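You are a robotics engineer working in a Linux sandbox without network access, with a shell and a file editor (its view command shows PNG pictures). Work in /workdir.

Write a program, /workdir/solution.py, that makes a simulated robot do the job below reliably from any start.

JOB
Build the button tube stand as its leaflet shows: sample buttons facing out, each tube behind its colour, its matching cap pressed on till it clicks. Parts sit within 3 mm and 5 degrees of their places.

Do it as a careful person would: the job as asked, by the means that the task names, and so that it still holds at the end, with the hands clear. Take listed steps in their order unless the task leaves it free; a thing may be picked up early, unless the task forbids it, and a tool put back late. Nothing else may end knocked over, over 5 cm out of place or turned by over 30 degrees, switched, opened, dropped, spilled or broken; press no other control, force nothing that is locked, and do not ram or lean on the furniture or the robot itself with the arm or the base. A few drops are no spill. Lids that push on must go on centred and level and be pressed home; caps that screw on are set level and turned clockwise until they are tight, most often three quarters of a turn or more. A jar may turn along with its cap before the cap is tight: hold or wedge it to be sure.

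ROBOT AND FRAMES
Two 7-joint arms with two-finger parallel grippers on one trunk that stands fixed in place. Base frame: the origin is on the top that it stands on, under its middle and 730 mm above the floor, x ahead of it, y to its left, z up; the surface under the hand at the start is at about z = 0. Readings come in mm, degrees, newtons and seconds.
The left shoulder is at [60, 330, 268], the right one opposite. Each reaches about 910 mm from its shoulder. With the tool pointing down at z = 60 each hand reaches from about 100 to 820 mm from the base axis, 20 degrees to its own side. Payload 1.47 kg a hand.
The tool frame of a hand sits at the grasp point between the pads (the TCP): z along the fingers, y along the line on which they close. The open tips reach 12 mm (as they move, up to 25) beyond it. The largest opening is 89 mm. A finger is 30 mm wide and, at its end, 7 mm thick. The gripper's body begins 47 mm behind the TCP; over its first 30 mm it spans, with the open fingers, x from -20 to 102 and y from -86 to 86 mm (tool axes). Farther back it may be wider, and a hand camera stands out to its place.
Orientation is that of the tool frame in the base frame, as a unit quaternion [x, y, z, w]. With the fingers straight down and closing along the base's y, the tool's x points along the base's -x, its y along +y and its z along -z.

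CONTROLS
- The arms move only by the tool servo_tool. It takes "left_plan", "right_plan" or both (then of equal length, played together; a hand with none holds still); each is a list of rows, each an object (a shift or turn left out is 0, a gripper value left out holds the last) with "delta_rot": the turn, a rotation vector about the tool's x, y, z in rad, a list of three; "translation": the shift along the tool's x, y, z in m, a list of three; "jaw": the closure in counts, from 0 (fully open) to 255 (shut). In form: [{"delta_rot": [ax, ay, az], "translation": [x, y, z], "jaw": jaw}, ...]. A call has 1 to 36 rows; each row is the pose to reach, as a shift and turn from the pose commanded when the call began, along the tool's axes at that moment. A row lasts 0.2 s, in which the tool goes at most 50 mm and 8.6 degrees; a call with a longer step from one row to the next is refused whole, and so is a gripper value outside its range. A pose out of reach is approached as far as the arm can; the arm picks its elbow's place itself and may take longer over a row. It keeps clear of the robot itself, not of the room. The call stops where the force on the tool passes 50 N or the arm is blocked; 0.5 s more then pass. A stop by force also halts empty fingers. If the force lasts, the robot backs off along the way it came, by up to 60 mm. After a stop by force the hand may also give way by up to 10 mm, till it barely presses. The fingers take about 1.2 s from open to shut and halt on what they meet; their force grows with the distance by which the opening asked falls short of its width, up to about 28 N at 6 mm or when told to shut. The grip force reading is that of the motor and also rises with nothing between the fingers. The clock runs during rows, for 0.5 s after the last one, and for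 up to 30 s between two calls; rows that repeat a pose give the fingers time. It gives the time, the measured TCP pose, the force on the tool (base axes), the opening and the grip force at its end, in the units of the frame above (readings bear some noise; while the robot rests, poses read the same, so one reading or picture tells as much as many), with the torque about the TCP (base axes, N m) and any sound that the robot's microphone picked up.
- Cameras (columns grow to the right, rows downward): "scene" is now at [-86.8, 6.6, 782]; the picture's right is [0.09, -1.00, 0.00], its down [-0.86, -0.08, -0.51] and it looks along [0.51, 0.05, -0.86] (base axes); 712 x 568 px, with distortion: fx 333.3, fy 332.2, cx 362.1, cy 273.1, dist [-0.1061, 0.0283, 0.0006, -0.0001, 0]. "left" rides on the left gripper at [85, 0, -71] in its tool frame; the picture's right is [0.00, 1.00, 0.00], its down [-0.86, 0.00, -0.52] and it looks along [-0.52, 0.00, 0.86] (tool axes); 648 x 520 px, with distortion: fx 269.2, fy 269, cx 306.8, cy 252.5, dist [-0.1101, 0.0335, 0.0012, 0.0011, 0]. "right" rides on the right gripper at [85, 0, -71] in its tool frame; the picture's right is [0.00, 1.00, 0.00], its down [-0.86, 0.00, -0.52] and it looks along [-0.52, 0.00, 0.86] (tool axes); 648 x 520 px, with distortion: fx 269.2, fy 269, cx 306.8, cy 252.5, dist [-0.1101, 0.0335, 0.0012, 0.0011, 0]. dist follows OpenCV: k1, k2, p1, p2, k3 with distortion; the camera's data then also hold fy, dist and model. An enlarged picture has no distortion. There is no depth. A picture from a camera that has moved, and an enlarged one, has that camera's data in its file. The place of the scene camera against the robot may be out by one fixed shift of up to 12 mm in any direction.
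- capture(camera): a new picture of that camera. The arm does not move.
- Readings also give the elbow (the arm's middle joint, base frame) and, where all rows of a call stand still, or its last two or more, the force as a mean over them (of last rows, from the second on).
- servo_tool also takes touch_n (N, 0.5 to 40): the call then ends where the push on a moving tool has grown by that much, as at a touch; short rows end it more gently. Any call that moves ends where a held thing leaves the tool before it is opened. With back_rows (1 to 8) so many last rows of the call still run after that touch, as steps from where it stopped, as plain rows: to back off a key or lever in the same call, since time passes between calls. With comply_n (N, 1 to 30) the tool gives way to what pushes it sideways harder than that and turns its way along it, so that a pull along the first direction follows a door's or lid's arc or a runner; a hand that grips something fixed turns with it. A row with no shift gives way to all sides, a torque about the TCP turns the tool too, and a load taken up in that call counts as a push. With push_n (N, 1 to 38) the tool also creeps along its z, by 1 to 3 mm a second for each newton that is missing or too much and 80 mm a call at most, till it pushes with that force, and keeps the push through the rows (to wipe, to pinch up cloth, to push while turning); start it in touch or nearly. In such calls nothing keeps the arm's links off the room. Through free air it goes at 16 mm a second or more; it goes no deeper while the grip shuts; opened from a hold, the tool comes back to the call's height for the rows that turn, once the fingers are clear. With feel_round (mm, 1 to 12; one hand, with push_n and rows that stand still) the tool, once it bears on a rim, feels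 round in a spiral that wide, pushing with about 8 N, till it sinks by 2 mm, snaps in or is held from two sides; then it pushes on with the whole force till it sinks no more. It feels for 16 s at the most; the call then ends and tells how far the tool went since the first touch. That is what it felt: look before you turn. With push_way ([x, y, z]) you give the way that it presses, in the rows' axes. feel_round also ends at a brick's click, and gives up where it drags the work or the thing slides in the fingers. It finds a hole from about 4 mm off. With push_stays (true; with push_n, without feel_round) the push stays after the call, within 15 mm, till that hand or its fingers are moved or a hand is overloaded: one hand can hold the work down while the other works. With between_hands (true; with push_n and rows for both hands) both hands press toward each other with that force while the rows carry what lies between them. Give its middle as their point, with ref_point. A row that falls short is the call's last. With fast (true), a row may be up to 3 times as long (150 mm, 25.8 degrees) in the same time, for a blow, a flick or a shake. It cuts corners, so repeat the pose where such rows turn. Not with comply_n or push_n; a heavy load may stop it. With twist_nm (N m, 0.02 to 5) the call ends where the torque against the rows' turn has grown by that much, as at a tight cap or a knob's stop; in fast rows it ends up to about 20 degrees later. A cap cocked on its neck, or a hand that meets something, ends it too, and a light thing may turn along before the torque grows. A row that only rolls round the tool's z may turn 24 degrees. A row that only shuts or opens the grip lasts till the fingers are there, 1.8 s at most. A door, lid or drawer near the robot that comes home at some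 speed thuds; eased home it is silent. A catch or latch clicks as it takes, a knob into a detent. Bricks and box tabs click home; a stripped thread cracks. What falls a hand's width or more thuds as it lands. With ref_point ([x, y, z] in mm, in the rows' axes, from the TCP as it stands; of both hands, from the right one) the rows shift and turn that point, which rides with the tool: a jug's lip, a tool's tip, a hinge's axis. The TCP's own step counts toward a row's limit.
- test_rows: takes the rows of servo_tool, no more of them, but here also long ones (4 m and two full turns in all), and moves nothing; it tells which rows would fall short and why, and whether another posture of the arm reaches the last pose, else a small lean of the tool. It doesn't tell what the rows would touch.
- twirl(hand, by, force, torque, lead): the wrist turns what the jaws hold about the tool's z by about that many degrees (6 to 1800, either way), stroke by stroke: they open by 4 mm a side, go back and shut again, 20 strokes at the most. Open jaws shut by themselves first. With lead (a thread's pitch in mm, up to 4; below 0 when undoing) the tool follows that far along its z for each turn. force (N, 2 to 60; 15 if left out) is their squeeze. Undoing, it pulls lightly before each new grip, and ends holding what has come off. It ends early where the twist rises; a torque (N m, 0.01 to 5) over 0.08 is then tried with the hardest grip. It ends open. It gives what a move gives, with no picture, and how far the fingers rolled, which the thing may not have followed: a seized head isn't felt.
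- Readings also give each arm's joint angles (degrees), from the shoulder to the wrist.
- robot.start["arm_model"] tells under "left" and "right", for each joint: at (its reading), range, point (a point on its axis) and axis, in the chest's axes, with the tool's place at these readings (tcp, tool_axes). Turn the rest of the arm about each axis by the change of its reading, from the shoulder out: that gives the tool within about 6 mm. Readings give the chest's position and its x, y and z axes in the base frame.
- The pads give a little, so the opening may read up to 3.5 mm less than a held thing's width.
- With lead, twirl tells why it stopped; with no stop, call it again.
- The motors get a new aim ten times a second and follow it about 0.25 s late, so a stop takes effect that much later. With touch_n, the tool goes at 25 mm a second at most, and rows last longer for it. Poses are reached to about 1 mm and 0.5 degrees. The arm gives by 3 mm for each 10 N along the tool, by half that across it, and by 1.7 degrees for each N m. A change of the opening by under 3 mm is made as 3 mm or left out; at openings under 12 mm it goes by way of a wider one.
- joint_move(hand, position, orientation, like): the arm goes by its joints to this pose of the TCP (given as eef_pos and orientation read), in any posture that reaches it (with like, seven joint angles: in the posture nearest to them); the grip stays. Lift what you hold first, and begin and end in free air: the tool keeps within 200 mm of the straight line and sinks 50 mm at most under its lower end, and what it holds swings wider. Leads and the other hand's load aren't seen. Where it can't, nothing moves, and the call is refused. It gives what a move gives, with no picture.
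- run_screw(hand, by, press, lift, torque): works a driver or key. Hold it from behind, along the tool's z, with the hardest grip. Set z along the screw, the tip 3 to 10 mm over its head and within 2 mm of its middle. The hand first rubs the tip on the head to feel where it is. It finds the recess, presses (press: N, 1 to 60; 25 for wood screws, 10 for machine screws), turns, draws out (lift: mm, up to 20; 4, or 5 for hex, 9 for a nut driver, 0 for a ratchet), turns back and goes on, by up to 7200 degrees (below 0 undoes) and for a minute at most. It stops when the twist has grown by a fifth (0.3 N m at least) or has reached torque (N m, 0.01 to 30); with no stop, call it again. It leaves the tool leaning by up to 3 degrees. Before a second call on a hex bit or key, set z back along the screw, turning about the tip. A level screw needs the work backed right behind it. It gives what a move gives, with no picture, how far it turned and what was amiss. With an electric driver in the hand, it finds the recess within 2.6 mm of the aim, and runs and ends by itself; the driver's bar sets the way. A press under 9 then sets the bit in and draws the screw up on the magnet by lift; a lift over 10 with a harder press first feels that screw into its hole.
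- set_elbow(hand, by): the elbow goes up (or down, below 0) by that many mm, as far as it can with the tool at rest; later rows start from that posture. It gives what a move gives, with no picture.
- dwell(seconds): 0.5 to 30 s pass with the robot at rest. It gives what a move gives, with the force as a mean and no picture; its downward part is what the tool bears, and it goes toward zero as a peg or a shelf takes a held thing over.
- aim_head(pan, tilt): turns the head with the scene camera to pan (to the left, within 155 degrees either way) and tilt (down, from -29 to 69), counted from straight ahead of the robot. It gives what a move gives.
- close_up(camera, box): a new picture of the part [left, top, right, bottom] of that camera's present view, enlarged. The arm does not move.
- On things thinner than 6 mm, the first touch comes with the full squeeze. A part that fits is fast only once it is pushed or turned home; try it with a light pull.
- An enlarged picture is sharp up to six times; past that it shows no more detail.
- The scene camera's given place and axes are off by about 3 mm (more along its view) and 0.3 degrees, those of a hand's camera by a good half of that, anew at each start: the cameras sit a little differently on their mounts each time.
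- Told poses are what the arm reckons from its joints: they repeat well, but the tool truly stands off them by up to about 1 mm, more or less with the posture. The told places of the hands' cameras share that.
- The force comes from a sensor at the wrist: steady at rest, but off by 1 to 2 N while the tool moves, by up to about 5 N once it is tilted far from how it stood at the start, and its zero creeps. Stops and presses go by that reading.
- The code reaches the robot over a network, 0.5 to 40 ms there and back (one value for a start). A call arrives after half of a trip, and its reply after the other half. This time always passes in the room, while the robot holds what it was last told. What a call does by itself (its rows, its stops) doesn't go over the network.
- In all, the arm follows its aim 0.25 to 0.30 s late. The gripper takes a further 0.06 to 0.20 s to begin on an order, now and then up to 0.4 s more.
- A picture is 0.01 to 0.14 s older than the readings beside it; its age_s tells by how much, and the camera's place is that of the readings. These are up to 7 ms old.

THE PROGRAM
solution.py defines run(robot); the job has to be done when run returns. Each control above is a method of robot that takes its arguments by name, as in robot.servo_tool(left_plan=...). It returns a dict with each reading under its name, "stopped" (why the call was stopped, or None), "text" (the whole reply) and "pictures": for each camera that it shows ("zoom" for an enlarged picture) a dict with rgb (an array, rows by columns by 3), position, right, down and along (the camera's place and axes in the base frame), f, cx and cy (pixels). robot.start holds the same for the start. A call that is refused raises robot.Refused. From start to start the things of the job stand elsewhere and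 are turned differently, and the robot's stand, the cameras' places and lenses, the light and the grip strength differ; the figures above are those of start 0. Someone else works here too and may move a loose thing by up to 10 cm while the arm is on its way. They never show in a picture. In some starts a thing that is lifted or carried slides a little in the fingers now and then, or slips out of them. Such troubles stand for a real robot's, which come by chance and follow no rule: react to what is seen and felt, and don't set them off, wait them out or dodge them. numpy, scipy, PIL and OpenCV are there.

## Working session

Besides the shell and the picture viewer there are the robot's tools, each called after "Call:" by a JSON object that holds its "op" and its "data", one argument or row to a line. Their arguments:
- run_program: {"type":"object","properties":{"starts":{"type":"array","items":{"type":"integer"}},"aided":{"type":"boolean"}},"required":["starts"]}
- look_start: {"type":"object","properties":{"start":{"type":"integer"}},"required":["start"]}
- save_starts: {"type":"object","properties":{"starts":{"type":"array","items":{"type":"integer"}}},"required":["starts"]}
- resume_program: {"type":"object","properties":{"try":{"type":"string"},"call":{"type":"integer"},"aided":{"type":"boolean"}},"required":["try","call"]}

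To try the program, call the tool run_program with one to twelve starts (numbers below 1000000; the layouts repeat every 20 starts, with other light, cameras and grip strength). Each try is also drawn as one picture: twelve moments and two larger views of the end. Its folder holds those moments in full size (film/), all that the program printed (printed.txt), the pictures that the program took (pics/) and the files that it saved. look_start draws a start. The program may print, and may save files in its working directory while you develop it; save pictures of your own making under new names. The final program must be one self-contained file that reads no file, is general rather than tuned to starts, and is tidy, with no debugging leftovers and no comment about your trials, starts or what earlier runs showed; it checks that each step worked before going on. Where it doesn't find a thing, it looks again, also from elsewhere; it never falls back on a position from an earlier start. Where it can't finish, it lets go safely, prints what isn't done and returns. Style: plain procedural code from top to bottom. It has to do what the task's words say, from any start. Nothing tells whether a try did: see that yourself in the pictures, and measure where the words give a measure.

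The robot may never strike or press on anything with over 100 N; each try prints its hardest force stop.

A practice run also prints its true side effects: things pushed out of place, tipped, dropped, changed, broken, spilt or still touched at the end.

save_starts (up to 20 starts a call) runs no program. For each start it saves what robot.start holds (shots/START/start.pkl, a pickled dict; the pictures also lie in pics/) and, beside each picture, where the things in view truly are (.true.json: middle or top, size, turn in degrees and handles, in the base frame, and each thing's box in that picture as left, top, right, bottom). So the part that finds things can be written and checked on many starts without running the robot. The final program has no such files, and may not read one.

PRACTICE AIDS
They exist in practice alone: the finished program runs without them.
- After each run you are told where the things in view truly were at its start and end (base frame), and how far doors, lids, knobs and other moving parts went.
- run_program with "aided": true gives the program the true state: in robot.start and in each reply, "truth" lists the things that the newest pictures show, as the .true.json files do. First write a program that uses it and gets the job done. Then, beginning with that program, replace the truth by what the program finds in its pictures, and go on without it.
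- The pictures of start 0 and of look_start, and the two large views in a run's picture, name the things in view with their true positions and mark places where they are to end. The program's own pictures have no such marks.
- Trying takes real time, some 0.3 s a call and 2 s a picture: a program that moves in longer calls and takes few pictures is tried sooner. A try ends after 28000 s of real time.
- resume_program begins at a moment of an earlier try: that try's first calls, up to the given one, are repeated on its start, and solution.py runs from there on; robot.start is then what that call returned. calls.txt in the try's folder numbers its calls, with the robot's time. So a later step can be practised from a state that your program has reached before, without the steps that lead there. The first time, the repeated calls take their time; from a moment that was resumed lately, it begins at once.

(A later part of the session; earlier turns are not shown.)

Call:
{"op": "run_program", "data": {
  "starts": [65,66,67,68,69,70,71,72,73,74,75,76],
  "aided": true
}}

```text
start 65: the program ran to its end; ended at 612 s after 361 calls; force stops 0; side effects: none; picture: runs/049_start65/film.png
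truly, at the start (base frame, mm): holed plate middle [405.0, 50.0, 26.0], turned -90.0 degrees; sample strip middle [488.0, 50.0, 31.0], turned -90.0 degrees; end piece middle [270.0, 295.0, 45.0], turned -90.0 degrees; end piece middle [270.0, -195.0, 45.0], turned -90.0 degrees; orange button tube middle [415.0, 345.0, 54.0], turned -90.0 degrees; pink button tube middle [350.0, 275.0, 54.0], turned -90.0 degrees; purple button tube middle [480.0, 345.0, 54.0], turned -90.0 degrees; blue button tube middle [350.0, 415.0, 54.0], turned -90.0 degrees; teal button tube middle [415.0, 415.0, 54.0], turned -90.0 degrees; white button tube middle [350.0, 345.0, 54.0], turned -90.0 degrees; black button tube middle [415.0, 275.0, 54.0], turned -90.0 degrees; orange tube cap middle [364.0, -242.0, 19.0], turned -116.0 degrees; pink tube cap middle [415.0, -315.0, 19.0], turned -90.0 degrees; purple tube cap middle [415.0, -175.0, 19.0], turned -90.0 degrees; blue tube cap middle [470.0, -234.0, 19.0], turned 103.0 degrees; teal tube cap middle [350.0, -175.0, 19.0], turned -90.0 degrees
truly, at the end (base frame, mm): holed plate middle [304.0, 43.0, 78.0], turned -90.0 degrees; sample strip middle [255.0, 41.0, 41.0], turned -90.0 degrees; end piece middle [303.0, 195.0, 56.0], turned -90.0 degrees; end piece middle [305.0, -111.0, 56.0], turned -90.0 degrees; orange button tube middle [304.0, 162.0, 64.0], turned -89.0 degrees; pink button tube middle [304.0, 122.0, 64.0], turned -102.0 degrees; purple button tube middle [304.0, 82.0, 64.0], turned -101.0 degrees; blue button tube middle [304.0, 42.0, 64.0], turned -90.0 degrees; teal button tube middle [304.0, 2.0, 64.0], turned -103.0 degrees; white button tube middle [304.0, -38.0, 64.0], turned -103.0 degrees; black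 button tube middle [305.0, -78.0, 64.0], turned -102.0 degrees; orange tube cap middle [304.0, 162.0, 107.0], turned -168.0 degrees; pink tube cap middle [304.0, 122.0, 107.0], turned -146.0 degrees; purple tube cap middle [304.0, 82.0, 107.0], turned -109.0 degrees; blue tube cap middle [304.0, 42.0, 107.0], turned 36.0 degrees; teal tube cap middle [304.0, 2.0, 107.0], turned -102.0 degrees
The holed plate slipped out
The black tube slipped out
The stand is built.

start 66: the program ran to its end; ended at 530 s after 317 calls; force stops 0; side effects: none; picture: runs/049_start66/film.png
truly, at the start (base frame, mm): holed plate middle [405.0, -200.0, 26.0], turned -90.0 degrees; sample strip middle [488.0, -200.0, 31.0], turned -90.0 degrees; end piece middle [270.0, 45.0, 45.0], turned -90.0 degrees; end piece middle [270.0, -445.0, 45.0], turned -90.0 degrees; orange button tube middle [415.0, 95.0, 54.0], turned -90.0 degrees; pink button tube middle [350.0, 25.0, 54.0], turned -90.0 degrees; purple button tube middle [480.0, 95.0, 54.0], turned -90.0 degrees; blue button tube middle [350.0, 165.0, 54.0], turned -90.0 degrees; teal button tube middle [415.0, 165.0, 54.0], turned -90.0 degrees; white button tube middle [350.0, 95.0, 54.0], turned -90.0 degrees; black button tube middle [415.0, 25.0, 54.0], turned -90.0 degrees; orange tube cap middle [350.0, -495.0, 19.0], turned -90.0 degrees; pink tube cap middle [415.0, -565.0, 19.0], turned -90.0 degrees; purple tube cap middle [415.0, -425.0, 19.0], turned -90.0 degrees; blue tube cap middle [470.0, -484.0, 19.0], turned -49.0 degrees; teal tube cap middle [350.0, -425.0, 19.0], turned -90.0 degrees
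truly, at the end (base frame, mm): holed plate middle [304.0, -205.0, 78.0], turned -90.0 degrees; sample strip middle [255.0, -206.0, 41.0], turned -90.0 degrees; end piece middle [302.0, -52.0, 56.0], turned -90.0 degrees; end piece middle [305.0, -358.0, 56.0], turned -90.0 degrees; orange button tube middle [302.0, -85.0, 64.0], turned -101.0 degrees; pink button tube middle [303.0, -126.0, 64.0], turned -95.0 degrees; purple button tube middle [303.0, -166.0, 64.0], turned -92.0 degrees; blue button tube middle [303.0, -205.0, 64.0], turned -92.0 degrees; teal button tube middle [303.0, -246.0, 64.0], turned -97.0 degrees; white button tube middle [304.0, -285.0, 64.0], turned -90.0 degrees; black button tube middle [304.0, -325.0, 64.0], turned -90.0 degrees; orange tube cap middle [302.0, -85.0, 107.0], turned -96.0 degrees; pink tube cap middle [303.0, -126.0, 107.0], turned -100.0 degrees; purple tube cap middle [303.0, -166.0, 107.0], turned -103.0 degrees; blue tube cap middle [303.0, -205.0, 107.0], turned -119.0 degrees; teal tube cap middle [303.0, -246.0, 107.0], turned -101.0 degrees
The stand is built.

start 67: the program ran to its end; ended at 578 s after 325 calls; force stops 0; side effects: none; picture: runs/049_start67/film.png
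truly, at the start (base frame, mm): holed plate middle [405.0, -150.0, 26.0], turned -90.0 degrees; sample strip middle [488.0, -150.0, 31.0], turned -90.0 degrees; end piece middle [270.0, 95.0, 45.0], turned -90.0 degrees; orange button tube middle [415.0, 145.0, 54.0], turned -90.0 degrees; pink button tube middle [350.0, 75.0, 54.0], turned -90.0 degrees; purple button tube middle [480.0, 145.0, 54.0], turned -90.0 degrees; blue button tube middle [350.0, 215.0, 54.0], turned -90.0 degrees; teal button tube middle [402.0, 219.0, 54.0], turned 44.0 degrees; white button tube middle [350.0, 145.0, 54.0], turned -90.0 degrees; black button tube middle [415.0, 75.0, 54.0], turned -90.0 degrees; orange tube cap middle [350.0, -445.0, 19.0], turned -90.0 degrees; pink tube cap middle [415.0, -515.0, 19.0], turned -90.0 degrees; purple tube cap middle [415.0, -375.0, 19.0], turned -90.0 degrees; blue tube cap middle [480.0, -445.0, 19.0], turned -90.0 degrees; teal tube cap middle [350.0, -375.0, 19.0], turned -90.0 degrees; white tube cap middle [350.0, -515.0, 19.0], turned -90.0 degrees
truly, at the end (base frame, mm): holed plate middle [304.0, -152.0, 78.0], turned -89.0 degrees; sample strip middle [255.0, -153.0, 41.0], turned -89.0 degrees; end piece middle [302.0, 1.0, 56.0], turned -89.0 degrees; end piece middle [305.0, -305.0, 56.0], turned -89.0 degrees; orange button tube middle [302.0, -32.0, 64.0], turned -101.0 degrees; pink button tube middle [303.0, -73.0, 64.0], turned -100.0 degrees; purple button tube middle [304.0, -112.0, 64.0], turned -99.0 degrees; blue button tube middle [304.0, -153.0, 64.0], turned -146.0 degrees; teal button tube middle [305.0, -192.0, 64.0], turned 32.0 degrees; white button tube middle [304.0, -232.0, 64.0], turned -92.0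 degrees; black button tube middle [305.0, -272.0, 64.0], turned -101.0 degrees; orange tube cap middle [302.0, -32.0, 107.0], turned -109.0 degrees; pink tube cap middle [303.0, -73.0, 107.0], turned -102.0 degrees; purple tube cap middle [304.0, -112.0, 107.0], turned -99.0 degrees; blue tube cap middle [304.0, -153.0, 107.0], turned -102.0 degrees; teal tube cap middle [305.0, -192.0, 107.0], turned -91.0 degrees
The stand is built.

start 68: the program ran to its end; ended at 530 s after 319 calls; force stops 0; side effects: none; picture: runs/049_start68/film.png
truly, at the start (base frame, mm): holed plate middle [355.0, 0.0, 26.0], turned -90.0 degrees; sample strip middle [438.0, 0.0, 31.0], turned -90.0 degrees; end piece middle [220.0, 245.0, 45.0], turned -90.0 degrees; end piece middle [220.0, -245.0, 45.0], turned -90.0 degrees; orange button tube middle [365.0, 295.0, 54.0], turned -90.0 degrees; pink button tube middle [300.0, 225.0, 54.0], turned -90.0 degrees; purple button tube middle [430.0, 295.0, 54.0], turned -90.0 degrees; blue button tube middle [309.0, 371.0, 54.0], turned -36.0 degrees; teal button tube middle [365.0, 365.0, 54.0], turned -90.0 degrees; white button tube middle [300.0, 295.0, 54.0], turned -90.0 degrees; black button tube middle [365.0, 225.0, 54.0], turned -90.0 degrees; orange tube cap middle [300.0, -295.0, 19.0], turned -90.0 degrees; pink tube cap middle [382.0, -350.0, 19.0], turned 99.0 degrees; purple tube cap middle [365.0, -225.0, 19.0], turned -90.0 degrees; blue tube cap middle [448.0, -278.0, 19.0], turned 62.0 degrees; teal tube cap middle [300.0, -225.0, 19.0], turned -90.0 degrees
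truly, at the end (base frame, mm): holed plate middle [254.0, -5.0, 78.0], turned -90.0 degrees; sample strip middle [205.0, -6.0, 41.0], turned -90.0 degrees; end piece middle [253.0, 148.0, 56.0], turned -90.0 degrees; end piece middle [254.0, -158.0, 56.0], turned -90.0 degrees; orange button tube middle [253.0, 114.0, 64.0], turned -95.0 degrees; pink button tube middle [253.0, 74.0, 64.0], turned -104.0 degrees; purple button tube middle [253.0, 35.0, 64.0], turned -98.0 degrees; blue button tube middle [253.0, -6.0, 64.0], turned -81.0 degrees; teal button tube middle [254.0, -46.0, 64.0], turned -101.0 degrees; white button tube middle [253.0, -85.0, 64.0], turned -95.0 degrees; black button tube middle [253.0, -125.0, 64.0], turned -101.0 degrees; orange tube cap middle [253.0, 114.0, 107.0], turned -100.0 degrees; pink tube cap middle [253.0, 74.0, 107.0], turned 94.0 degrees; purple tube cap middle [253.0, 35.0, 107.0], turned -93.0 degrees; blue tube cap middle [253.0, -6.0, 107.0], turned 59.0 degrees; teal tube cap middle [254.0, -46.0, 107.0], turned -102.0 degrees
The stand is built.

start 69: the program ran to its end; ended at 536 s after 321 calls; force stops 0; side effects: none; picture: runs/049_start69/film.png
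truly, at the start (base frame, mm): holed plate middle [355.0, 0.0, 26.0], turned -90.0 degrees; sample strip middle [438.0, 0.0, 31.0], turned -90.0 degrees; end piece middle [220.0, 245.0, 45.0], turned -90.0 degrees; end piece middle [220.0, -245.0, 45.0], turned -90.0 degrees; orange button tube middle [365.0, 295.0, 54.0], turned -90.0 degrees; pink button tube middle [300.0, 225.0, 54.0], turned -90.0 degrees; purple button tube middle [430.0, 295.0, 54.0], turned -90.0 degrees; blue button tube middle [300.0, 365.0, 54.0], turned -90.0 degrees; teal button tube middle [365.0, 365.0, 54.0], turned -90.0 degrees; white button tube middle [300.0, 295.0, 54.0], turned -90.0 degrees; black button tube middle [365.0, 225.0, 54.0], turned -90.0 degrees; orange tube cap middle [300.0, -295.0, 19.0], turned -90.0 degrees; pink tube cap middle [365.0, -365.0, 19.0], turned -90.0 degrees; purple tube cap middle [365.0, -225.0, 19.0], turned -90.0 degrees; blue tube cap middle [447.0, -299.0, 19.0], turned -86.0 degrees; teal tube cap middle [300.0, -225.0, 19.0], turned -90.0 degrees
truly, at the end (base frame, mm): holed plate middle [254.0, -5.0, 78.0], turned -90.0 degrees; sample strip middle [205.0, -6.0, 41.0], turned -90.0 degrees; end piece middle [253.0, 148.0, 56.0], turned -90.0 degrees; end piece middle [254.0, -158.0, 56.0], turned -90.0 degrees; orange button tube middle [254.0, 115.0, 64.0], turned -90.0 degrees; pink button tube middle [254.0, 74.0, 64.0], turned -103.0 degrees; purple button tube middle [253.0, 35.0, 64.0], turned -97.0 degrees; blue button tube middle [254.0, -5.0, 64.0], turned -102.0 degrees; teal button tube middle [253.0, -46.0, 64.0], turned -91.0 degrees; white button tube middle [254.0, -85.0, 64.0], turned -104.0 degrees; black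 button tube middle [254.0, -125.0, 64.0], turned -99.0 degrees; orange tube cap middle [254.0, 115.0, 107.0], turned -154.0 degrees; pink tube cap middle [254.0, 74.0, 107.0], turned -102.0 degrees; purple tube cap middle [253.0, 35.0, 107.0], turned -90.0 degrees; blue tube cap middle [254.0, -5.0, 107.0], turned -88.0 degrees; teal tube cap middle [253.0, -46.0, 107.0], turned -102.0 degrees
The stand is built.

start 70: the program ran to its end; ended at 841 s after 461 calls; force stops 0; side effects: none; picture: runs/049_start70/film.png
truly, at the start (base frame, mm): holed plate middle [405.0, -100.0, 26.0], turned -90.0 degrees; sample strip middle [488.0, -100.0, 31.0], turned -90.0 degrees; end piece middle [270.0, 145.0, 45.0], turned -90.0 degrees; end piece middle [270.0, -345.0, 45.0], turned -90.0 degrees; orange button tube middle [415.0, 195.0, 54.0], turned -90.0 degrees; pink button tube middle [350.0, 125.0, 54.0], turned -90.0 degrees; purple button tube middle [480.0, 195.0, 54.0], turned -90.0 degrees; blue button tube middle [350.0, 265.0, 54.0], turned -90.0 degrees; teal button tube middle [415.0, 265.0, 54.0], turned -90.0 degrees; white button tube middle [350.0, 195.0, 54.0], turned -90.0 degrees; black button tube middle [415.0, 125.0, 54.0], turned -90.0 degrees; orange tube cap middle [359.0, -390.0, 19.0], turned -33.0 degrees; pink tube cap middle [415.0, -465.0, 19.0], turned -90.0 degrees; purple tube cap middle [415.0, -325.0, 19.0], turned -90.0 degrees; blue tube cap middle [480.0, -395.0, 19.0], turned -90.0 degrees; teal tube cap middle [350.0, -325.0, 19.0], turned -90.0 degrees
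truly, at the end (base frame, mm): holed plate middle [304.0, -103.0, 78.0], turned -90.0 degrees; sample strip middle [255.0, -104.0, 41.0], turned -90.0 degrees; end piece middle [303.0, 49.0, 56.0], turned -90.0 degrees; end piece middle [304.0, -257.0, 56.0], turned -90.0 degrees; orange button tube middle [303.0, 16.0, 64.0], turned -99.0 degrees; pink button tube middle [303.0, -23.0, 64.0], turned -99.0 degrees; purple button tube middle [303.0, -63.0, 64.0], turned -102.0 degrees; blue button tube middle [304.0, -104.0, 64.0], turned -101.0 degrees; teal button tube middle [303.0, -144.0, 64.0], turned -102.0 degrees; white button tube middle [304.0, -184.0, 64.0], turned -99.0 degrees; black button tube middle [304.0, -224.0, 64.0], turned -90.0 degrees; orange tube cap middle [303.0, 16.0, 107.0], turned -85.0 degrees; pink tube cap middle [303.0, -23.0, 107.0], turned -89.0 degrees; purple tube cap middle [303.0, -63.0, 107.0], turned -98.0 degrees; blue tube cap middle [304.0, -104.0, 107.0], turned -101.0 degrees; teal tube cap middle [303.0, -144.0, 107.0], turned -103.0 degrees
The black cap slipped out
The stand is built.

start 71: the program ran to its end; ended at 636 s after 366 calls; force stops 0; side effects: none; picture: runs/049_start71/film.png
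truly, at the start (base frame, mm): holed plate middle [405.0, -200.0, 26.0], turned -90.0 degrees; sample strip middle [488.0, -200.0, 31.0], turned -90.0 degrees; end piece middle [270.0, 45.0, 45.0], turned -90.0 degrees; end piece middle [270.0, -445.0, 45.0], turned -90.0 degrees; orange button tube middle [415.0, 95.0, 54.0], turned -90.0 degrees; pink button tube middle [350.0, 25.0, 54.0], turned -90.0 degrees; purple button tube middle [480.0, 95.0, 54.0], turned -90.0 degrees; blue button tube middle [350.0, 165.0, 54.0], turned -90.0 degrees; teal button tube middle [415.0, 165.0, 54.0], turned -90.0 degrees; white button tube middle [350.0, 95.0, 54.0], turned -90.0 degrees; black button tube middle [415.0, 25.0, 54.0], turned -90.0 degrees; orange tube cap middle [350.0, -495.0, 19.0], turned -90.0 degrees; pink tube cap middle [431.0, -575.0, 19.0], turned 59.0 degrees; purple tube cap middle [415.0, -425.0, 19.0], turned -90.0 degrees; blue tube cap middle [480.0, -495.0, 19.0], turned -90.0 degrees; teal tube cap middle [350.0, -425.0, 19.0], turned -90.0 degrees
truly, at the end (base frame, mm): holed plate middle [303.0, -202.0, 78.0], turned -90.0 degrees; sample strip middle [255.0, -204.0, 41.0], turned -90.0 degrees; end piece middle [303.0, -50.0, 56.0], turned -90.0 degrees; end piece middle [304.0, -356.0, 56.0], turned -90.0 degrees; orange button tube middle [303.0, -83.0, 64.0], turned -103.0 degrees; pink button tube middle [303.0, -123.0, 64.0], turned -94.0 degrees; purple button tube middle [303.0, -163.0, 64.0], turned -100.0 degrees; blue button tube middle [303.0, -203.0, 64.0], turned -96.0 degrees; teal button tube middle [303.0, -243.0, 64.0], turned -100.0 degrees; white button tube middle [304.0, -282.0, 64.0], turned -95.0 degrees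; black button tube middle [304.0, -323.0, 64.0], turned -102.0 degrees; orange tube cap middle [303.0, -83.0, 107.0], turned -100.0 degrees; pink tube cap middle [303.0, -123.0, 107.0], turned 56.0 degrees; purple tube cap middle [303.0, -163.0, 107.0], turned -104.0 degrees; blue tube cap middle [303.0, -203.0, 107.0], turned -165.0 degrees; teal tube cap middle [303.0, -243.0, 107.0], turned -102.0 degrees
The purple tube slipped out
The teal tube slipped out
The stand is built.

start 72: the program ran to its end; ended at 595 s after 342 calls; force stops 0; side effects: none; picture: runs/049_start72/film.png
truly, at the start (base frame, mm): holed plate middle [405.0, -200.0, 26.0], turned -90.0 degrees; sample strip middle [488.0, -200.0, 31.0], turned -90.0 degrees; end piece middle [270.0, 45.0, 45.0], turned -90.0 degrees; end piece middle [270.0, -445.0, 45.0], turned -90.0 degrees; orange button tube middle [415.0, 95.0, 54.0], turned -90.0 degrees; pink button tube middle [350.0, 25.0, 54.0], turned -90.0 degrees; purple button tube middle [480.0, 95.0, 54.0], turned -90.0 degrees; blue button tube middle [350.0, 165.0, 54.0], turned -90.0 degrees; teal button tube middle [415.0, 165.0, 54.0], turned -90.0 degrees; white button tube middle [350.0, 95.0, 54.0], turned -90.0 degrees; black button tube middle [415.0, 25.0, 54.0], turned -90.0 degrees; orange tube cap middle [350.0, -495.0, 19.0], turned -90.0 degrees; pink tube cap middle [415.0, -565.0, 19.0], turned -90.0 degrees; purple tube cap middle [401.0, -430.0, 19.0], turned -167.0 degrees; blue tube cap middle [480.0, -495.0, 19.0], turned -90.0 degrees; teal tube cap middle [345.0, -411.0, 19.0], turned -99.0 degrees
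truly, at the end (base frame, mm): holed plate middle [307.0, -205.0, 78.0], turned -91.0 degrees; sample strip middle [258.0, -205.0, 41.0], turned -91.0 degrees; end piece middle [309.0, -52.0, 56.0], turned -91.0 degrees; end piece middle [305.0, -358.0, 56.0], turned -91.0 degrees; orange button tube middle [309.0, -85.0, 64.0], turned -94.0 degrees; pink button tube middle [308.0, -126.0, 64.0], turned -91.0 degrees; purple button tube middle [306.0, -165.0, 64.0], turned -102.0 degrees; blue button tube middle [306.0, -205.0, 64.0], turned -102.0 degrees; teal button tube middle [305.0, -246.0, 64.0], turned -103.0 degrees; white button tube middle [305.0, -285.0, 64.0], turned -102.0 degrees; black button tube middle [305.0, -324.0, 64.0], turned -102.0 degrees; orange tube cap middle [309.0, -85.0, 107.0], turned -105.0 degrees; pink tube cap middle [308.0, -126.0, 107.0], turned -105.0 degrees; purple tube cap middle [306.0, -165.0, 107.0], turned 164.0 degrees; blue tube cap middle [306.0, -205.0, 107.0], turned -105.0 degrees; teal tube cap middle [306.0, -245.0, 108.0], turned -105.0 degrees
The pink tube slipped out
The stand is built.

start 73: the program ran to its end; ended at 561 s after 323 calls; force stops 0; side effects: none; picture: runs/049_start73/film.png
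truly, at the start (base frame, mm): holed plate middle [355.0, 0.0, 26.0], turned -90.0 degrees; sample strip middle [438.0, 0.0, 31.0], turned -90.0 degrees; end piece middle [220.0, 245.0, 45.0], turned -90.0 degrees; end piece middle [220.0, -245.0, 45.0], turned -90.0 degrees; orange button tube middle [365.0, 295.0, 54.0], turned -90.0 degrees; pink button tube middle [300.0, 225.0, 54.0], turned -90.0 degrees; purple button tube middle [430.0, 295.0, 54.0], turned -90.0 degrees; blue button tube middle [300.0, 365.0, 54.0], turned -90.0 degrees; teal button tube middle [365.0, 365.0, 54.0], turned -90.0 degrees; white button tube middle [300.0, 295.0, 54.0], turned -90.0 degrees; black button tube middle [365.0, 225.0, 54.0], turned -90.0 degrees; orange tube cap middle [300.0, -295.0, 19.0], turned -90.0 degrees; pink tube cap middle [365.0, -365.0, 19.0], turned -90.0 degrees; purple tube cap middle [374.0, -242.0, 19.0], turned 166.0 degrees; blue tube cap middle [439.0, -284.0, 19.0], turned -36.0 degrees; teal tube cap middle [300.0, -225.0, 19.0], turned -90.0 degrees
truly, at the end (base frame, mm): holed plate middle [254.0, -5.0, 78.0], turned -90.0 degrees; sample strip middle [205.0, -6.0, 41.0], turned -90.0 degrees; end piece middle [253.0, 148.0, 56.0], turned -90.0 degrees; end piece middle [253.0, -158.0, 56.0], turned -90.0 degrees; orange button tube middle [253.0, 115.0, 64.0], turned -94.0 degrees; pink button tube middle [253.0, 75.0, 64.0], turned -92.0 degrees; purple button tube middle [253.0, 35.0, 64.0], turned -90.0 degrees; blue button tube middle [253.0, -5.0, 64.0], turned -105.0 degrees; teal button tube middle [253.0, -45.0, 64.0], turned -106.0 degrees; white button tube middle [253.0, -85.0, 64.0], turned -100.0 degrees; black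 button tube middle [253.0, -125.0, 64.0], turned -96.0 degrees; orange tube cap middle [253.0, 115.0, 107.0], turned -104.0 degrees; pink tube cap middle [253.0, 75.0, 107.0], turned -102.0 degrees; purple tube cap middle [253.0, 35.0, 107.0], turned 162.0 degrees; blue tube cap middle [253.0, -5.0, 107.0], turned -41.0 degrees; teal tube cap middle [253.0, -45.0, 107.0], turned -107.0 degrees
The stand is built.

start 74: the program ran to its end; ended at 967 s after 508 calls; force stops 0; side effects: none; picture: runs/049_start74/film.png
truly, at the start (base frame, mm): holed plate middle [355.0, 0.0, 26.0], turned -90.0 degrees; sample strip middle [438.0, 0.0, 31.0], turned -90.0 degrees; end piece middle [220.0, 245.0, 45.0], turned -90.0 degrees; end piece middle [220.0, -245.0, 45.0], turned -90.0 degrees; orange button tube middle [365.0, 295.0, 54.0], turned -90.0 degrees; pink button tube middle [300.0, 225.0, 54.0], turned -90.0 degrees; purple button tube middle [430.0, 295.0, 54.0], turned -90.0 degrees; blue button tube middle [312.0, 365.0, 54.0], turned 165.0 degrees; teal button tube middle [380.0, 384.0, 54.0], turned -56.0 degrees; white button tube middle [300.0, 295.0, 54.0], turned -90.0 degrees; black button tube middle [365.0, 225.0, 54.0], turned -90.0 degrees; orange tube cap middle [300.0, -295.0, 19.0], turned -90.0 degrees; pink tube cap middle [365.0, -365.0, 19.0], turned -90.0 degrees; purple tube cap middle [365.0, -225.0, 19.0], turned -90.0 degrees; blue tube cap middle [430.0, -295.0, 19.0], turned -90.0 degrees; teal tube cap middle [300.0, -225.0, 19.0], turned -90.0 degrees
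truly, at the end (base frame, mm): holed plate middle [255.0, -6.0, 78.0], turned -90.0 degrees; sample strip middle [207.0, -7.0, 41.0], turned -90.0 degrees; end piece middle [254.0, 147.0, 56.0], turned -90.0 degrees; end piece middle [256.0, -159.0, 56.0], turned -90.0 degrees; orange button tube middle [254.0, 114.0, 64.0], turned -95.0 degrees; pink button tube middle [254.0, 74.0, 64.0], turned -92.0 degrees; purple button tube middle [254.0, 34.0, 64.0], turned -93.0 degrees; blue button tube middle [254.0, -6.0, 64.0], turned 156.0 degrees; teal button tube middle [255.0, -47.0, 64.0], turned -59.0 degrees; white button tube middle [256.0, -85.0, 64.0], turned -103.0 degrees; black button tube middle [255.0, -126.0, 64.0], turned -94.0 degrees; orange tube cap middle [254.0, 114.0, 107.0], turned -101.0 degrees; pink tube cap middle [254.0, 74.0, 107.0], turned -97.0 degrees; purple tube cap middle [254.0, 34.0, 107.0], turned -90.0 degrees; blue tube cap middle [254.0, -6.0, 107.0], turned -119.0 degrees; teal tube cap middle [255.0, -47.0, 107.0], turned -100.0 degrees
The end piece slipped out
The white cap slipped out
The stand is built.

start 75: the program ran to its end; ended at 589 s after 340 calls; force stops 0; side effects: none; picture: runs/049_start75/film.png
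truly, at the start (base frame, mm): holed plate middle [355.0, 0.0, 26.0], turned -90.0 degrees; sample strip middle [438.0, 0.0, 31.0], turned -90.0 degrees; end piece middle [220.0, 245.0, 45.0], turned -90.0 degrees; end piece middle [220.0, -245.0, 45.0], turned -90.0 degrees; orange button tube middle [365.0, 295.0, 54.0], turned -90.0 degrees; pink button tube middle [300.0, 225.0, 54.0], turned -90.0 degrees; purple button tube middle [430.0, 295.0, 54.0], turned -90.0 degrees; blue button tube middle [300.0, 365.0, 54.0], turned -90.0 degrees; teal button tube middle [365.0, 365.0, 54.0], turned -90.0 degrees; white button tube middle [300.0, 295.0, 54.0], turned -90.0 degrees; black button tube middle [365.0, 225.0, 54.0], turned -90.0 degrees; orange tube cap middle [300.0, -295.0, 19.0], turned -90.0 degrees; pink tube cap middle [365.0, -365.0, 19.0], turned -90.0 degrees; purple tube cap middle [373.0, -222.0, 19.0], turned -117.0 degrees; blue tube cap middle [441.0, -310.0, 19.0], turned -9.0 degrees; teal tube cap middle [300.0, -225.0, 19.0], turned -90.0 degrees
truly, at the end (base frame, mm): holed plate middle [253.0, -6.0, 78.0], turned -90.0 degrees; sample strip middle [204.0, -5.0, 41.0], turned -90.0 degrees; end piece middle [253.0, 147.0, 56.0], turned -90.0 degrees; end piece middle [252.0, -159.0, 56.0], turned -90.0 degrees; orange button tube middle [253.0, 113.0, 64.0], turned -93.0 degrees; pink button tube middle [253.0, 74.0, 64.0], turned -97.0 degrees; purple button tube middle [253.0, 34.0, 64.0], turned -105.0 degrees; blue button tube middle [253.0, -6.0, 64.0], turned -90.0 degrees; teal button tube middle [252.0, -47.0, 64.0], turned -101.0 degrees; white button tube middle [253.0, -86.0, 64.0], turned -101.0 degrees; black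 button tube middle [253.0, -126.0, 64.0], turned -101.0 degrees; orange tube cap middle [253.0, 114.0, 107.0], turned -104.0 degrees; pink tube cap middle [253.0, 74.0, 107.0], turned -94.0 degrees; purple tube cap middle [253.0, 34.0, 107.0], turned -126.0 degrees; blue tube cap middle [253.0, -6.0, 107.0], turned -12.0 degrees; teal tube cap middle [252.0, -47.0, 107.0], turned -103.0 degrees
The stand is built.

start 76: the program ran to its end; ended at 554 s after 336 calls; force stops 0; side effects: none; picture: runs/049_start76/film.png
truly, at the start (base frame, mm): holed plate middle [405.0, -150.0, 26.0], turned -90.0 degrees; sample strip middle [488.0, -150.0, 31.0], turned -90.0 degrees; end piece middle [270.0, 95.0, 45.0], turned -90.0 degrees; end piece middle [270.0, -395.0, 45.0], turned -90.0 degrees; orange button tube middle [415.0, 145.0, 54.0], turned -90.0 degrees; pink button tube middle [350.0, 75.0, 54.0], turned -90.0 degrees; purple button tube middle [480.0, 145.0, 54.0], turned -90.0 degrees; blue button tube middle [350.0, 215.0, 54.0], turned -90.0 degrees; teal button tube middle [415.0, 215.0, 54.0], turned -90.0 degrees; white button tube middle [350.0, 145.0, 54.0], turned -90.0 degrees; black button tube middle [415.0, 75.0, 54.0], turned -90.0 degrees; orange tube cap middle [350.0, -445.0, 19.0], turned -90.0 degrees; pink tube cap middle [415.0, -515.0, 19.0], turned -90.0 degrees; purple tube cap middle [402.0, -361.0, 19.0], turned 75.0 degrees; blue tube cap middle [480.0, -445.0, 19.0], turned -90.0 degrees; teal tube cap middle [350.0, -375.0, 19.0], turned -90.0 degrees
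truly, at the end (base frame, mm): holed plate middle [304.0, -153.0, 78.0], turned -90.0 degrees; sample strip middle [255.0, -155.0, 41.0], turned -90.0 degrees; end piece middle [303.0, -1.0, 56.0], turned -90.0 degrees; end piece middle [305.0, -307.0, 56.0], turned -90.0 degrees; orange button tube middle [302.0, -34.0, 64.0], turned -101.0 degrees; pink button tube middle [303.0, -74.0, 64.0], turned -101.0 degrees; purple button tube middle [303.0, -114.0, 64.0], turned -95.0 degrees; blue button tube middle [304.0, -154.0, 64.0], turned -94.0 degrees; teal button tube middle [305.0, -194.0, 64.0], turned -100.0 degrees; white button tube middle [305.0, -234.0, 64.0], turned -92.0 degrees; black button tube middle [304.0, -273.0, 64.0], turned -103.0 degrees; orange tube cap middle [302.0, -34.0, 107.0], turned -105.0 degrees; pink tube cap middle [303.0, -74.0, 107.0], turned -101.0 degrees; purple tube cap middle [303.0, -114.0, 107.0], turned -2.0 degrees; blue tube cap middle [304.0, -154.0, 107.0], turned -91.0 degrees; teal tube cap middle [305.0, -194.0, 107.0], turned -94.0 degrees
The stand is built.
```

```bash
cd /workdir && python dev/lg.py runs/049_start*
```

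```text
#### runs/049_start65
holed plate: SLIP x S0.74@[405,51,26] e[0,0,0] t0.0/0 OK
black tube: x S0.68@[406,273,54] e[0,0,0] t0.0/0 OK
white tube: RIM OK
#### runs/049_start66
#### runs/049_start67
end piece: RIM OK
blue cap: RIM OK
orange cap: RIM OK
#### runs/049_start68
#### runs/049_start69
end piece: RIM OK
#### runs/049_start70
end piece: RIM x S0.62@[304,55,55] e[1,0,-1] t0.4/0 INSEAT
black cap: SLIP x S0.53@[363,-180,20] e? tNone DRAG S0.65@[370,-122,20] e? tNone HO:True <<REFUSd>> <<REFUSd>> x <<REFUSd>> <<REFUSd>> S0.72@[439,28,26] e? tNone S0.69@[439,28,26] e? tNone DRAG S0.70@[444,36,26] e? tNone HO:True OK
#### runs/049_start71
purple tube: SLIP x S0.53@[412,-34,54] e[0,0,0] t0.0/0 OK
teal tube: SLIP x S0.53@[415,166,54] e[0,0,0] t0.0/0 OK
purple cap: RIM OK
#### runs/049_start72
blue tube: RIM OK
pink tube: SLIP x S0.51@[350,25,54] e[0,1,0] t0.0/0 OK
purple cap: RIM OK
#### runs/049_start73
orange cap: RIM OK
#### runs/049_start74
end piece: SLIP x S0.62@[204,180,45] e[0,-1,0] t0.5/0 OK
white cap: SLIP x S0.54@[302,-379,19] e? tNone RIM RIM x S0.40@[258,-75,110] e? tNone DRAG S0.38@[264,-75,102] e? tNone DRAG S0.52@[308,-51,26] e? tNone DRAG S0.60@[308,-50,26] e? tNone DRAG S0.54@[326,-53,26] e? tNone HO:True OK
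#### runs/049_start75
sample strip: RIM x S0.71@[206,-5,41] e[0,1,0] t1.0/0 INSEAT
#### runs/049_start76
blue cap: notrack:cap PICKFAIL S0.74@[471,-391,19] e[-1,0,0] t0.0/0 OK
```

View /workdir/runs/049_start74/film.png

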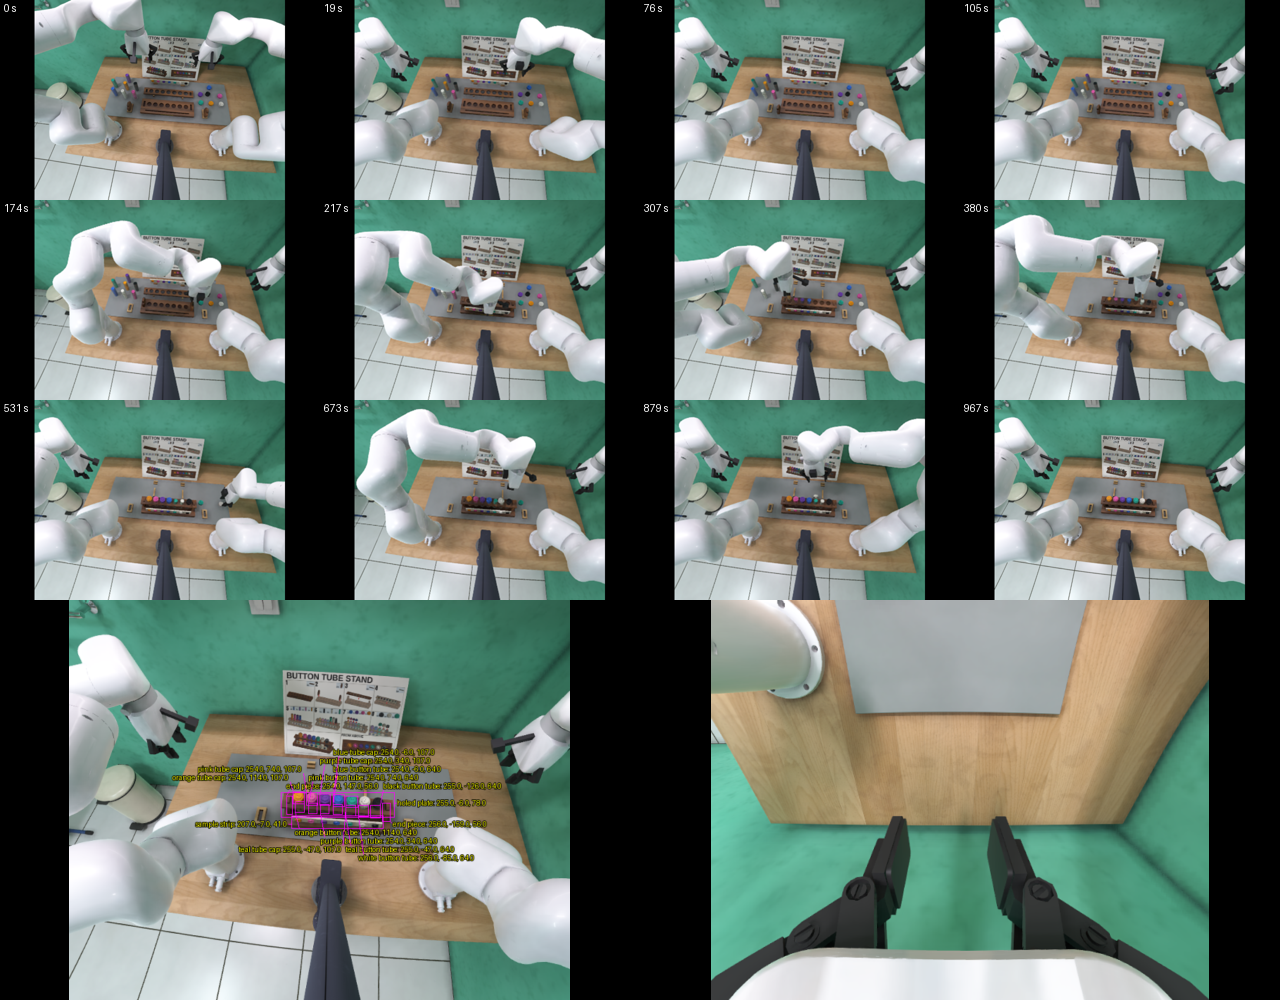

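```bash
cd /workdir && awk '/^== black cap/,/^== white cap/' runs/049_start70/log.txt | cut -c1-230 | grep -v "pic .*relocate" | awk '/hand_over True/{c++} c==1' | head -40
```

```text
   !! hand_over True
   by_top True
  342 r 614.9 servo at [345.1 -16.3 259.5] hd 270.0 ln 90.0 F [-2.2, -0.5, 0.2] w 32.6 J [  80  -22  -62  156   96   63 -150]   
  343 r 615.6 servo at [345.1 -16.3 259.6] hd 270.1 ln 90.1 F [-2.2, -0.5, 0.4] w 32.6 J [  80  -23  -62  156   96   63 -150]   
   REFUSED joint_move it found no way there; nothing moved
  344 r 619.4 joint at [344.8  -8.1 268.6] hd 6.8 ln 56.8 F [-1.0, -0.1, -0.3] w 32.6 J [ -45   51   90  112    5   78 -156]   
   REFUSED joint_move it found no way there; nothing moved
   !! set_in black cap False
   check black cap False no truth
  345 r 620.2 servo at [344.8  -7.9 268.4] hd 6.7 ln 56.9 F [-1.0, -0.1, -0.5] w 32.6 J [ -45   51   90  112    5   78 -156]   
  346 r 620.9 servo at [356.   -7.9 268.5] hd 6.6 ln 56.9 F [-0.8, -0.1, -0.5] w 32.6 J [ -44   52   88  110    4   79 -156]   
   REFUSED joint_move it found no way there; nothing moved
   REFUSED joint_move it found no way there; nothing moved
  347 r 629.0 servo at [357.6  -7.6  92.1] hd 6.7 ln 56.9 F [0.5, 0.0, -0.2] w 32.6 J [ -36   65   71  116  -10   65 -163] {'touch_n': 5} stopped in row 10 (right hand): the force on the tool changed by as mu 
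  348 r 630.2 servo at [356.8  -7.2  92.2] hd 6.7 ln 56.9 F [-1.0, -0.3, -0.4] w 47.7 J [ -36   65   71  116  -10   65 -163]   
  349 r 631.3 servo at [387.8 -28.1 117.6] hd 6.8 ln 56.8 F [-1.0, -0.1, -0.3] w 47.7 J [ -38   64   73  110   -9   72 -163]   
  350 r 632.6 servo at [388.4 -28.3 205.1] hd 6.7 ln 56.6 F [-1.0, -0.2, -0.4] w 47.7 J [ -41   59   82  108   -4   78 -158]   
  351 r 637.2 joint at [ 331.6 -103.1  219.6] hd 180.0 ln 0.4 F [-0.5, 0.3, 0.1] w 47.7 J [ 38 -22   2 140   1  62  39]   
  352 r 639.0 servo at [ 331.9 -103.   219.6] hd 180.0 ln 0.1 F [-0.5, 0.2, 0.1] w 87.7 J [ 38 -22   2 140   1  62  39]   
   pic 353 066_black_cap_build_in_right
   track holed plate sup 0.80 moved [-0.74 -0.68 -0.  ] err [ 0.43  0.66 -0.  ] yaw 0.23 tilt 0.0/0
  354 r 642.4 servo at [346.5  35.1 219.8] hd 270.2 ln 0.3 F [-0.5, 0.1, -0.1] w 87.7 J [ 49   0   3 119   0  62 -38]   
  356 r 645.4 servo at [381.1   0.  219.7] hd 179.8 ln 0.1 F [-0.4, 0.4, 0.0] w 87.7 J [ 44  -1   2 120   0  61  46]   
  358 r 648.4 servo at [346.2 -35.3 220.4] hd 90.0 ln 0.3 F [0.0, 0.8, 0.2] w 87.7 J [ 43 -11   2 130   1  61 135]   
  360 r 654.1 joint at [ 300.2 -450.1  270.1] hd 270.2 ln 0.3 F [-0.3, 0.5, -0.1] w 87.7 J [ -27  -43    0  146    0   77 -117]   
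   search black cap merit 0.72 (array([439.38,  28.08,  25.5 ]), array([  90.  ,    0.  , -116.25])) no truth
  362 l 660.4 joint at [439.2  -6.2 219.8] hd 90.0 ln 0.2 F [0.4, -0.6, 0.2] w 46.6 J [ 40   7   2 109   0  63 -48]   
  363 l 662.7 servo at [439.2  -7.2 219.6] hd 90.0 ln 0.2 F [0.1, -0.6, 0.1] w 88.4 J [ 40   8   2 109   0  63 -48]   
  365 l 665.8 servo at [474.9  28.5 219.9] hd 180.2 ln 0.0 F [0.3, -0.9, 0.0] w 88.4 J [ 40   9  -5 108   1  64  36]   
  367 l 668.8 servo at [439.1  63.6 220.6] hd 270.2 ln 0.2 F [0.3, -1.0, 0.3] w 88.4 J [ 41  -1  -6 119   0  62 125]   
  369 l 674.3 joint at [299.9 450.2 269.9] hd 90.2 ln 0.1 F [0.0, -0.6, 0.1] w 88.4 J [ -27  -42    0  146    0   77 -117]   
   search black cap merit 0.69 (array([439.08,  28.12,  25.5 ]), array([  90.  ,   -0.  , -117.88])) no truth
   !! relocate black cap True
   !! found_in_seat black cap False
   grip (False, np.float64(47.0), np.float64(0.0), np.float64(-27.3))
   grip (False, np.float64(47.0), np.float64(0.0), np.float64(-27.3))
   !! make_room False
  371 l 684.4 joint at [439.   28.  204.4] hd 239.8 ln 0.3 F [-0.2, -0.5, 0.0] w 88.4 J [ 29   4   9 116  -1  60  99]   
  372 l 686.1 servo at [439.4  28.1 154.7] hd 239.9 ln 0.2 F [0.7, -0.4, -0.1] w 0.0 J [ 30   8   9 120  -2  52 100]   
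  373 l 689.6 servo at [439.   28.1  80.6] hd 240.0 ln 0.2 F [0.3, -0.7, 0.1] w 0.0 J [ 30  15   9 124  -4  41 101] {'touch_n': 6}  
```

```bash
cd /workdir && awk '/^== white cap/,/^== teal cap/' runs/049_start74/log.txt | cut -c1-200 | sed 's/J \[[^]]*\]//' | head -75
```

```text
== white cap
  312 r 527.1 servo at [ 302.2 -365.5  155.6] hd 94.8 ln 0.3 F [0.5, 1.0, 0.4] w 44.4    
  313 r 531.0 servo at [ 301.4 -365.8   70.2] hd 94.8 ln 0.1 F [0.4, 0.5, 0.1] w 44.4  {'touch_n': 6}  
   pic 314 057_white_cap_pick_right
   track white cap sup 0.74 moved [-1.17  0.71 -0.  ] no truth
  315 r 532.0 servo at [ 300.5 -365.8   70.3] hd 94.8 ln 0.1 F [0.4, 0.5, -0.1] w 44.4    
  316 r 534.0 servo at [ 300.2 -365.2   35.7] hd 94.8 ln 0.1 F [-0.1, 0.3, -0.2] w 44.4  {'touch_n': 6}  
  317 r 535.7 servo at [ 300.2 -365.1   35.6] hd 94.8 ln 0.1 F [0.2, 0.4, 0.0] w 32.9    
  318 r 537.6 servo at [ 300.3 -365.2  161.3] hd 94.8 ln 0.2 F [0.2, 0.5, -0.6] w 0.0   stopped in row 7 (right hand): the held thing left the tool; the comma 
   PRINT The white cap slipped out
  320 r 540.6 servo at [ 300.3 -365.2  161.2] hd 94.8 ln 0.1 F [0.4, 0.7, -0.4] w 47.6    
  321 r 541.8 servo at [ 299.9 -365.3  206.5] hd 94.8 ln 0.2 F [0.1, 0.8, -0.1] w 47.6    
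   !! set_in white cap False
   check white cap False no truth
  322 r 546.5 joint at [ 300.3 -450.3  270. ] hd 269.9 ln 0.3 F [-0.1, 0.7, -0.2] w 47.6    
  323 l 550.6 joint at [289.6  -6.3 219.9] hd 180.1 ln 0.3 F [-0.8, -0.4, -0.1] w 42.3    
  324 l 551.7 servo at [281.8  -5.3 219.9] hd 180.1 ln 0.2 F [0.0, -0.1, -0.5] w 88.5    
   pic 325 058_white_cap_build_in_left
   track holed plate sup 0.72 moved [ 1.41  1.19 -0.  ] err [ 1.52  0.19 -0.  ] yaw 0.59 tilt 0.0/0
  326 l 552.7 servo at [290.1  -6.5 220. ] hd 180.0 ln 0.1 F [-0.1, -0.3, -0.3] w 88.5    
  327 l 556.8 joint at [300.2 450.2 270.4] hd 89.9 ln 0.2 F [-0.2, 0.0, -0.3] w 88.5    
  328 r 558.1 joint at [ 300.2 -329.7  219.2] hd 269.8 ln 0.2 F [0.1, 0.4, -0.4] w 47.6    
  329 r 560.1 servo at [ 300.2 -329.8  219.2] hd 269.8 ln 0.1 F [0.4, 0.7, -0.5] w 88.9    
   pic 330 059_white_cap_relocate_right
  331 r 563.1 servo at [ 336.2 -365.4  219.7] hd 180.0 ln 0.3 F [0.1, 0.7, -0.2] w 88.9    
   pic 332 060_white_cap_relocate_right
  333 r 566.1 servo at [ 300.1 -400.   219.9] hd 90.2 ln 0.3 F [0.8, 0.7, -0.4] w 88.9    
   pic 334 061_white_cap_relocate_right
  335 r 570.2 joint at [ 300.6 -449.6  269.3] hd 270.1 ln 0.3 F [0.4, 0.6, 0.2] w 88.9    
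   pic 336 062_white_cap_relocate_scene
   search white cap merit 0.54 (array([ 302.43, -379.  ,   19.  ]), array([  0.  ,  -0.  , 107.46])) no truth
   !! relocate white cap True
   !! found_in_seat white cap False
   grip (True, 44, np.float64(100.0), np.float64(23.3))
  337 r 578.6 joint at [ 302.7 -378.3  204.5] hd 92.5 ln 0.3 F [0.4, 0.3, -0.3] w 88.9    
  338 r 580.2 servo at [ 302.4 -378.9  154.7] hd 92.5 ln 0.1 F [0.1, 0.8, -0.2] w 44.1    
  339 r 584.2 servo at [ 302.5 -379.3   70.1] hd 92.5 ln 0.1 F [0.4, 0.5, -0.3] w 44.1  {'touch_n': 6}  
   pic 340 063_white_cap_pick_right
   track white cap sup 0.75 moved [-1.1  -0.41  0.01] no truth
  341 r 585.2 servo at [ 301.5 -379.3   70.3] hd 92.5 ln 0.1 F [0.1, 0.6, -0.4] w 44.1    
  342 r 587.1 servo at [ 300.9 -379.6   35. ] hd 92.5 ln 0.2 F [0.1, 0.7, 0.2] w 44.1  {'touch_n': 6}  
  343 r 588.5 servo at [ 300.8 -379.6   35.1] hd 92.5 ln 0.1 F [0.4, 1.0, 0.7] w 32.5    
   by_top True
  344 r 590.4 servo at [ 301.4 -379.3  160.6] hd 92.5 ln 0.1 F [0.1, 0.7, -0.6] w 32.5    
  345 r 594.2 servo at [318.3 -42.9 160.9] hd 89.6 ln 0.0 F [0.4, 0.6, -0.3] w 32.5    
  346 r 596.1 servo at [256.  -42.  160.5] hd 89.7 ln 0.2 F [0.1, 0.8, -0.1] w 32.5    
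   pic 347 064_white_cap_set_in_right
   hold white cap [-0.22 -0.   15.96] no truth
   track holed plate sup 0.55 moved [-0.44  5.22  0.  ] err [ 1.08  5.42 -0.  ] yaw 0.93 tilt 0.0/0
  348 r 597.3 servo at [256.3 -80.3 160.3] hd 91.9 ln 0.4 F [-0.3, 0.1, -0.4] w 32.5    
  349 r 599.2 servo at [256.8 -79.2 134.9] hd 91.9 ln 0.3 F [0.1, 0.3, 0.4] w 32.5  {'touch_n': 5} stopped in row 3 (right hand): the force on the tool changed by as muc
  350 r 600.4 servo at [257.6 -79.  134. ] hd 91.9 ln 0.3 F [0.3, 0.7, -0.2] w 32.5  {'touch_n': 12} stopped in row 1 (right hand): the force on the tool changed by as m
  351 r 617.7 servo at [257.4 -78.  131.3] hd 89.8 ln 0.5 F [-1.5, 0.1, 9.1] w 32.5  {'push_n': 8, 'feel_round': 4}  
   RIM white_cap
  352 r 618.7 servo at [256.9 -78.  131.2] hd 90.4 ln 0.3 F [-0.1, 0.7, 0.4] w 32.5  {'touch_n': 5} stopped in row 1 (right hand): the force on the tool changed by as mu
  353 r 619.8 servo at [257.  -79.2 131.2] hd 90.4 ln 0.3 F [0.2, 0.5, 0.2] w 32.5  {'touch_n': 12} stopped in row 1 (right hand): the force on the tool changed by as mu
  354 r 636.9 servo at [257.2 -78.1 130.9] hd 88.5 ln 0.2 F [-1.2, 0.1, 6.8] w 32.5  {'push_n': 8, 'feel_round': 4}  
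   RIM white_cap
  355 r 638.0 servo at [257.8 -75.8 123.6] hd 89.4 ln 0.2 F [-4.5, 0.1, 20.4] w 32.5  {'touch_n': 22}  
  356 r 638.7 servo at [258.1 -76.4 123.7] hd 89.4 ln 0.3 F [-2.6, 1.4, 13.1] w 32.5    
  357 r 640.4 servo at [257.9 -76.3 123.8] hd 89.4 ln 0.2 F [0.3, 0.9, 0.2] w 47.2    
  358 r 641.5 servo at [256.5 -79.  162.6] hd 89.4 ln 0.1 F [0.5, 0.9, -0.1] w 47.2    
  359 r 642.7 servo at [290.8 -79.6 204.6] hd 89.4 ln 0.2 F [0.3, 1.2, -0.6] w 47.2    
  360 r 648.0 joint at [ 300.4 -449.5  269.9] hd 270.1 ln 0.3 F [0.4, 1.0, -0.3] w 47.2    
  361 l 651.3 joint at [289.9 -79.6 204.7] hd 90.2 ln 0.3 F [-0.1, 0.0, -0.2] w 88.5    
  362 l 653.8 servo at [256.4 -79.8 154.9] hd 90.0 ln 0.2 F [-0.3, -0.4, -0.3] w 0.0    
  363 l 655.6 servo at [259.2 -85.9 150.2] hd 89.8 ln 0.9 F [-0.5, 0.0, 1.2] w 0.0  {'touch_n': 32} stopped in row 2 (left hand): the force on the tool changed by as muc
  364 l 656.4 servo at [256.5 -79.6 154.4] hd 89.9 ln 0.2 F [-0.4, -0.4, -0.6] w 0.0    
   !! set_in white cap False
   check white cap False no truth
  365 l 657.5 servo at [289.3 -79.1 205.4] hd 89.9 ln 0.2 F [-0.6, -0.1, -0.4] w 0.0    
  366 l 660.0 joint at [299.3 449.9 269.9] hd 90.2 ln 0.2 F [-0.3, -0.2, -0.3] w 0.0    
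  367 r 664.1 joint at [290.3   0.5 220.4] hd 180.3 ln 0.2 F [0.1, 0.7, 0.0] w 47.2    
  368 r 665.0 servo at [283.    0.8 220.3] hd 179.8 ln 0.2 F [0.3, 0.8, 0.0] w 87.5    
   pic 369 065_white_cap_build_in_right
```

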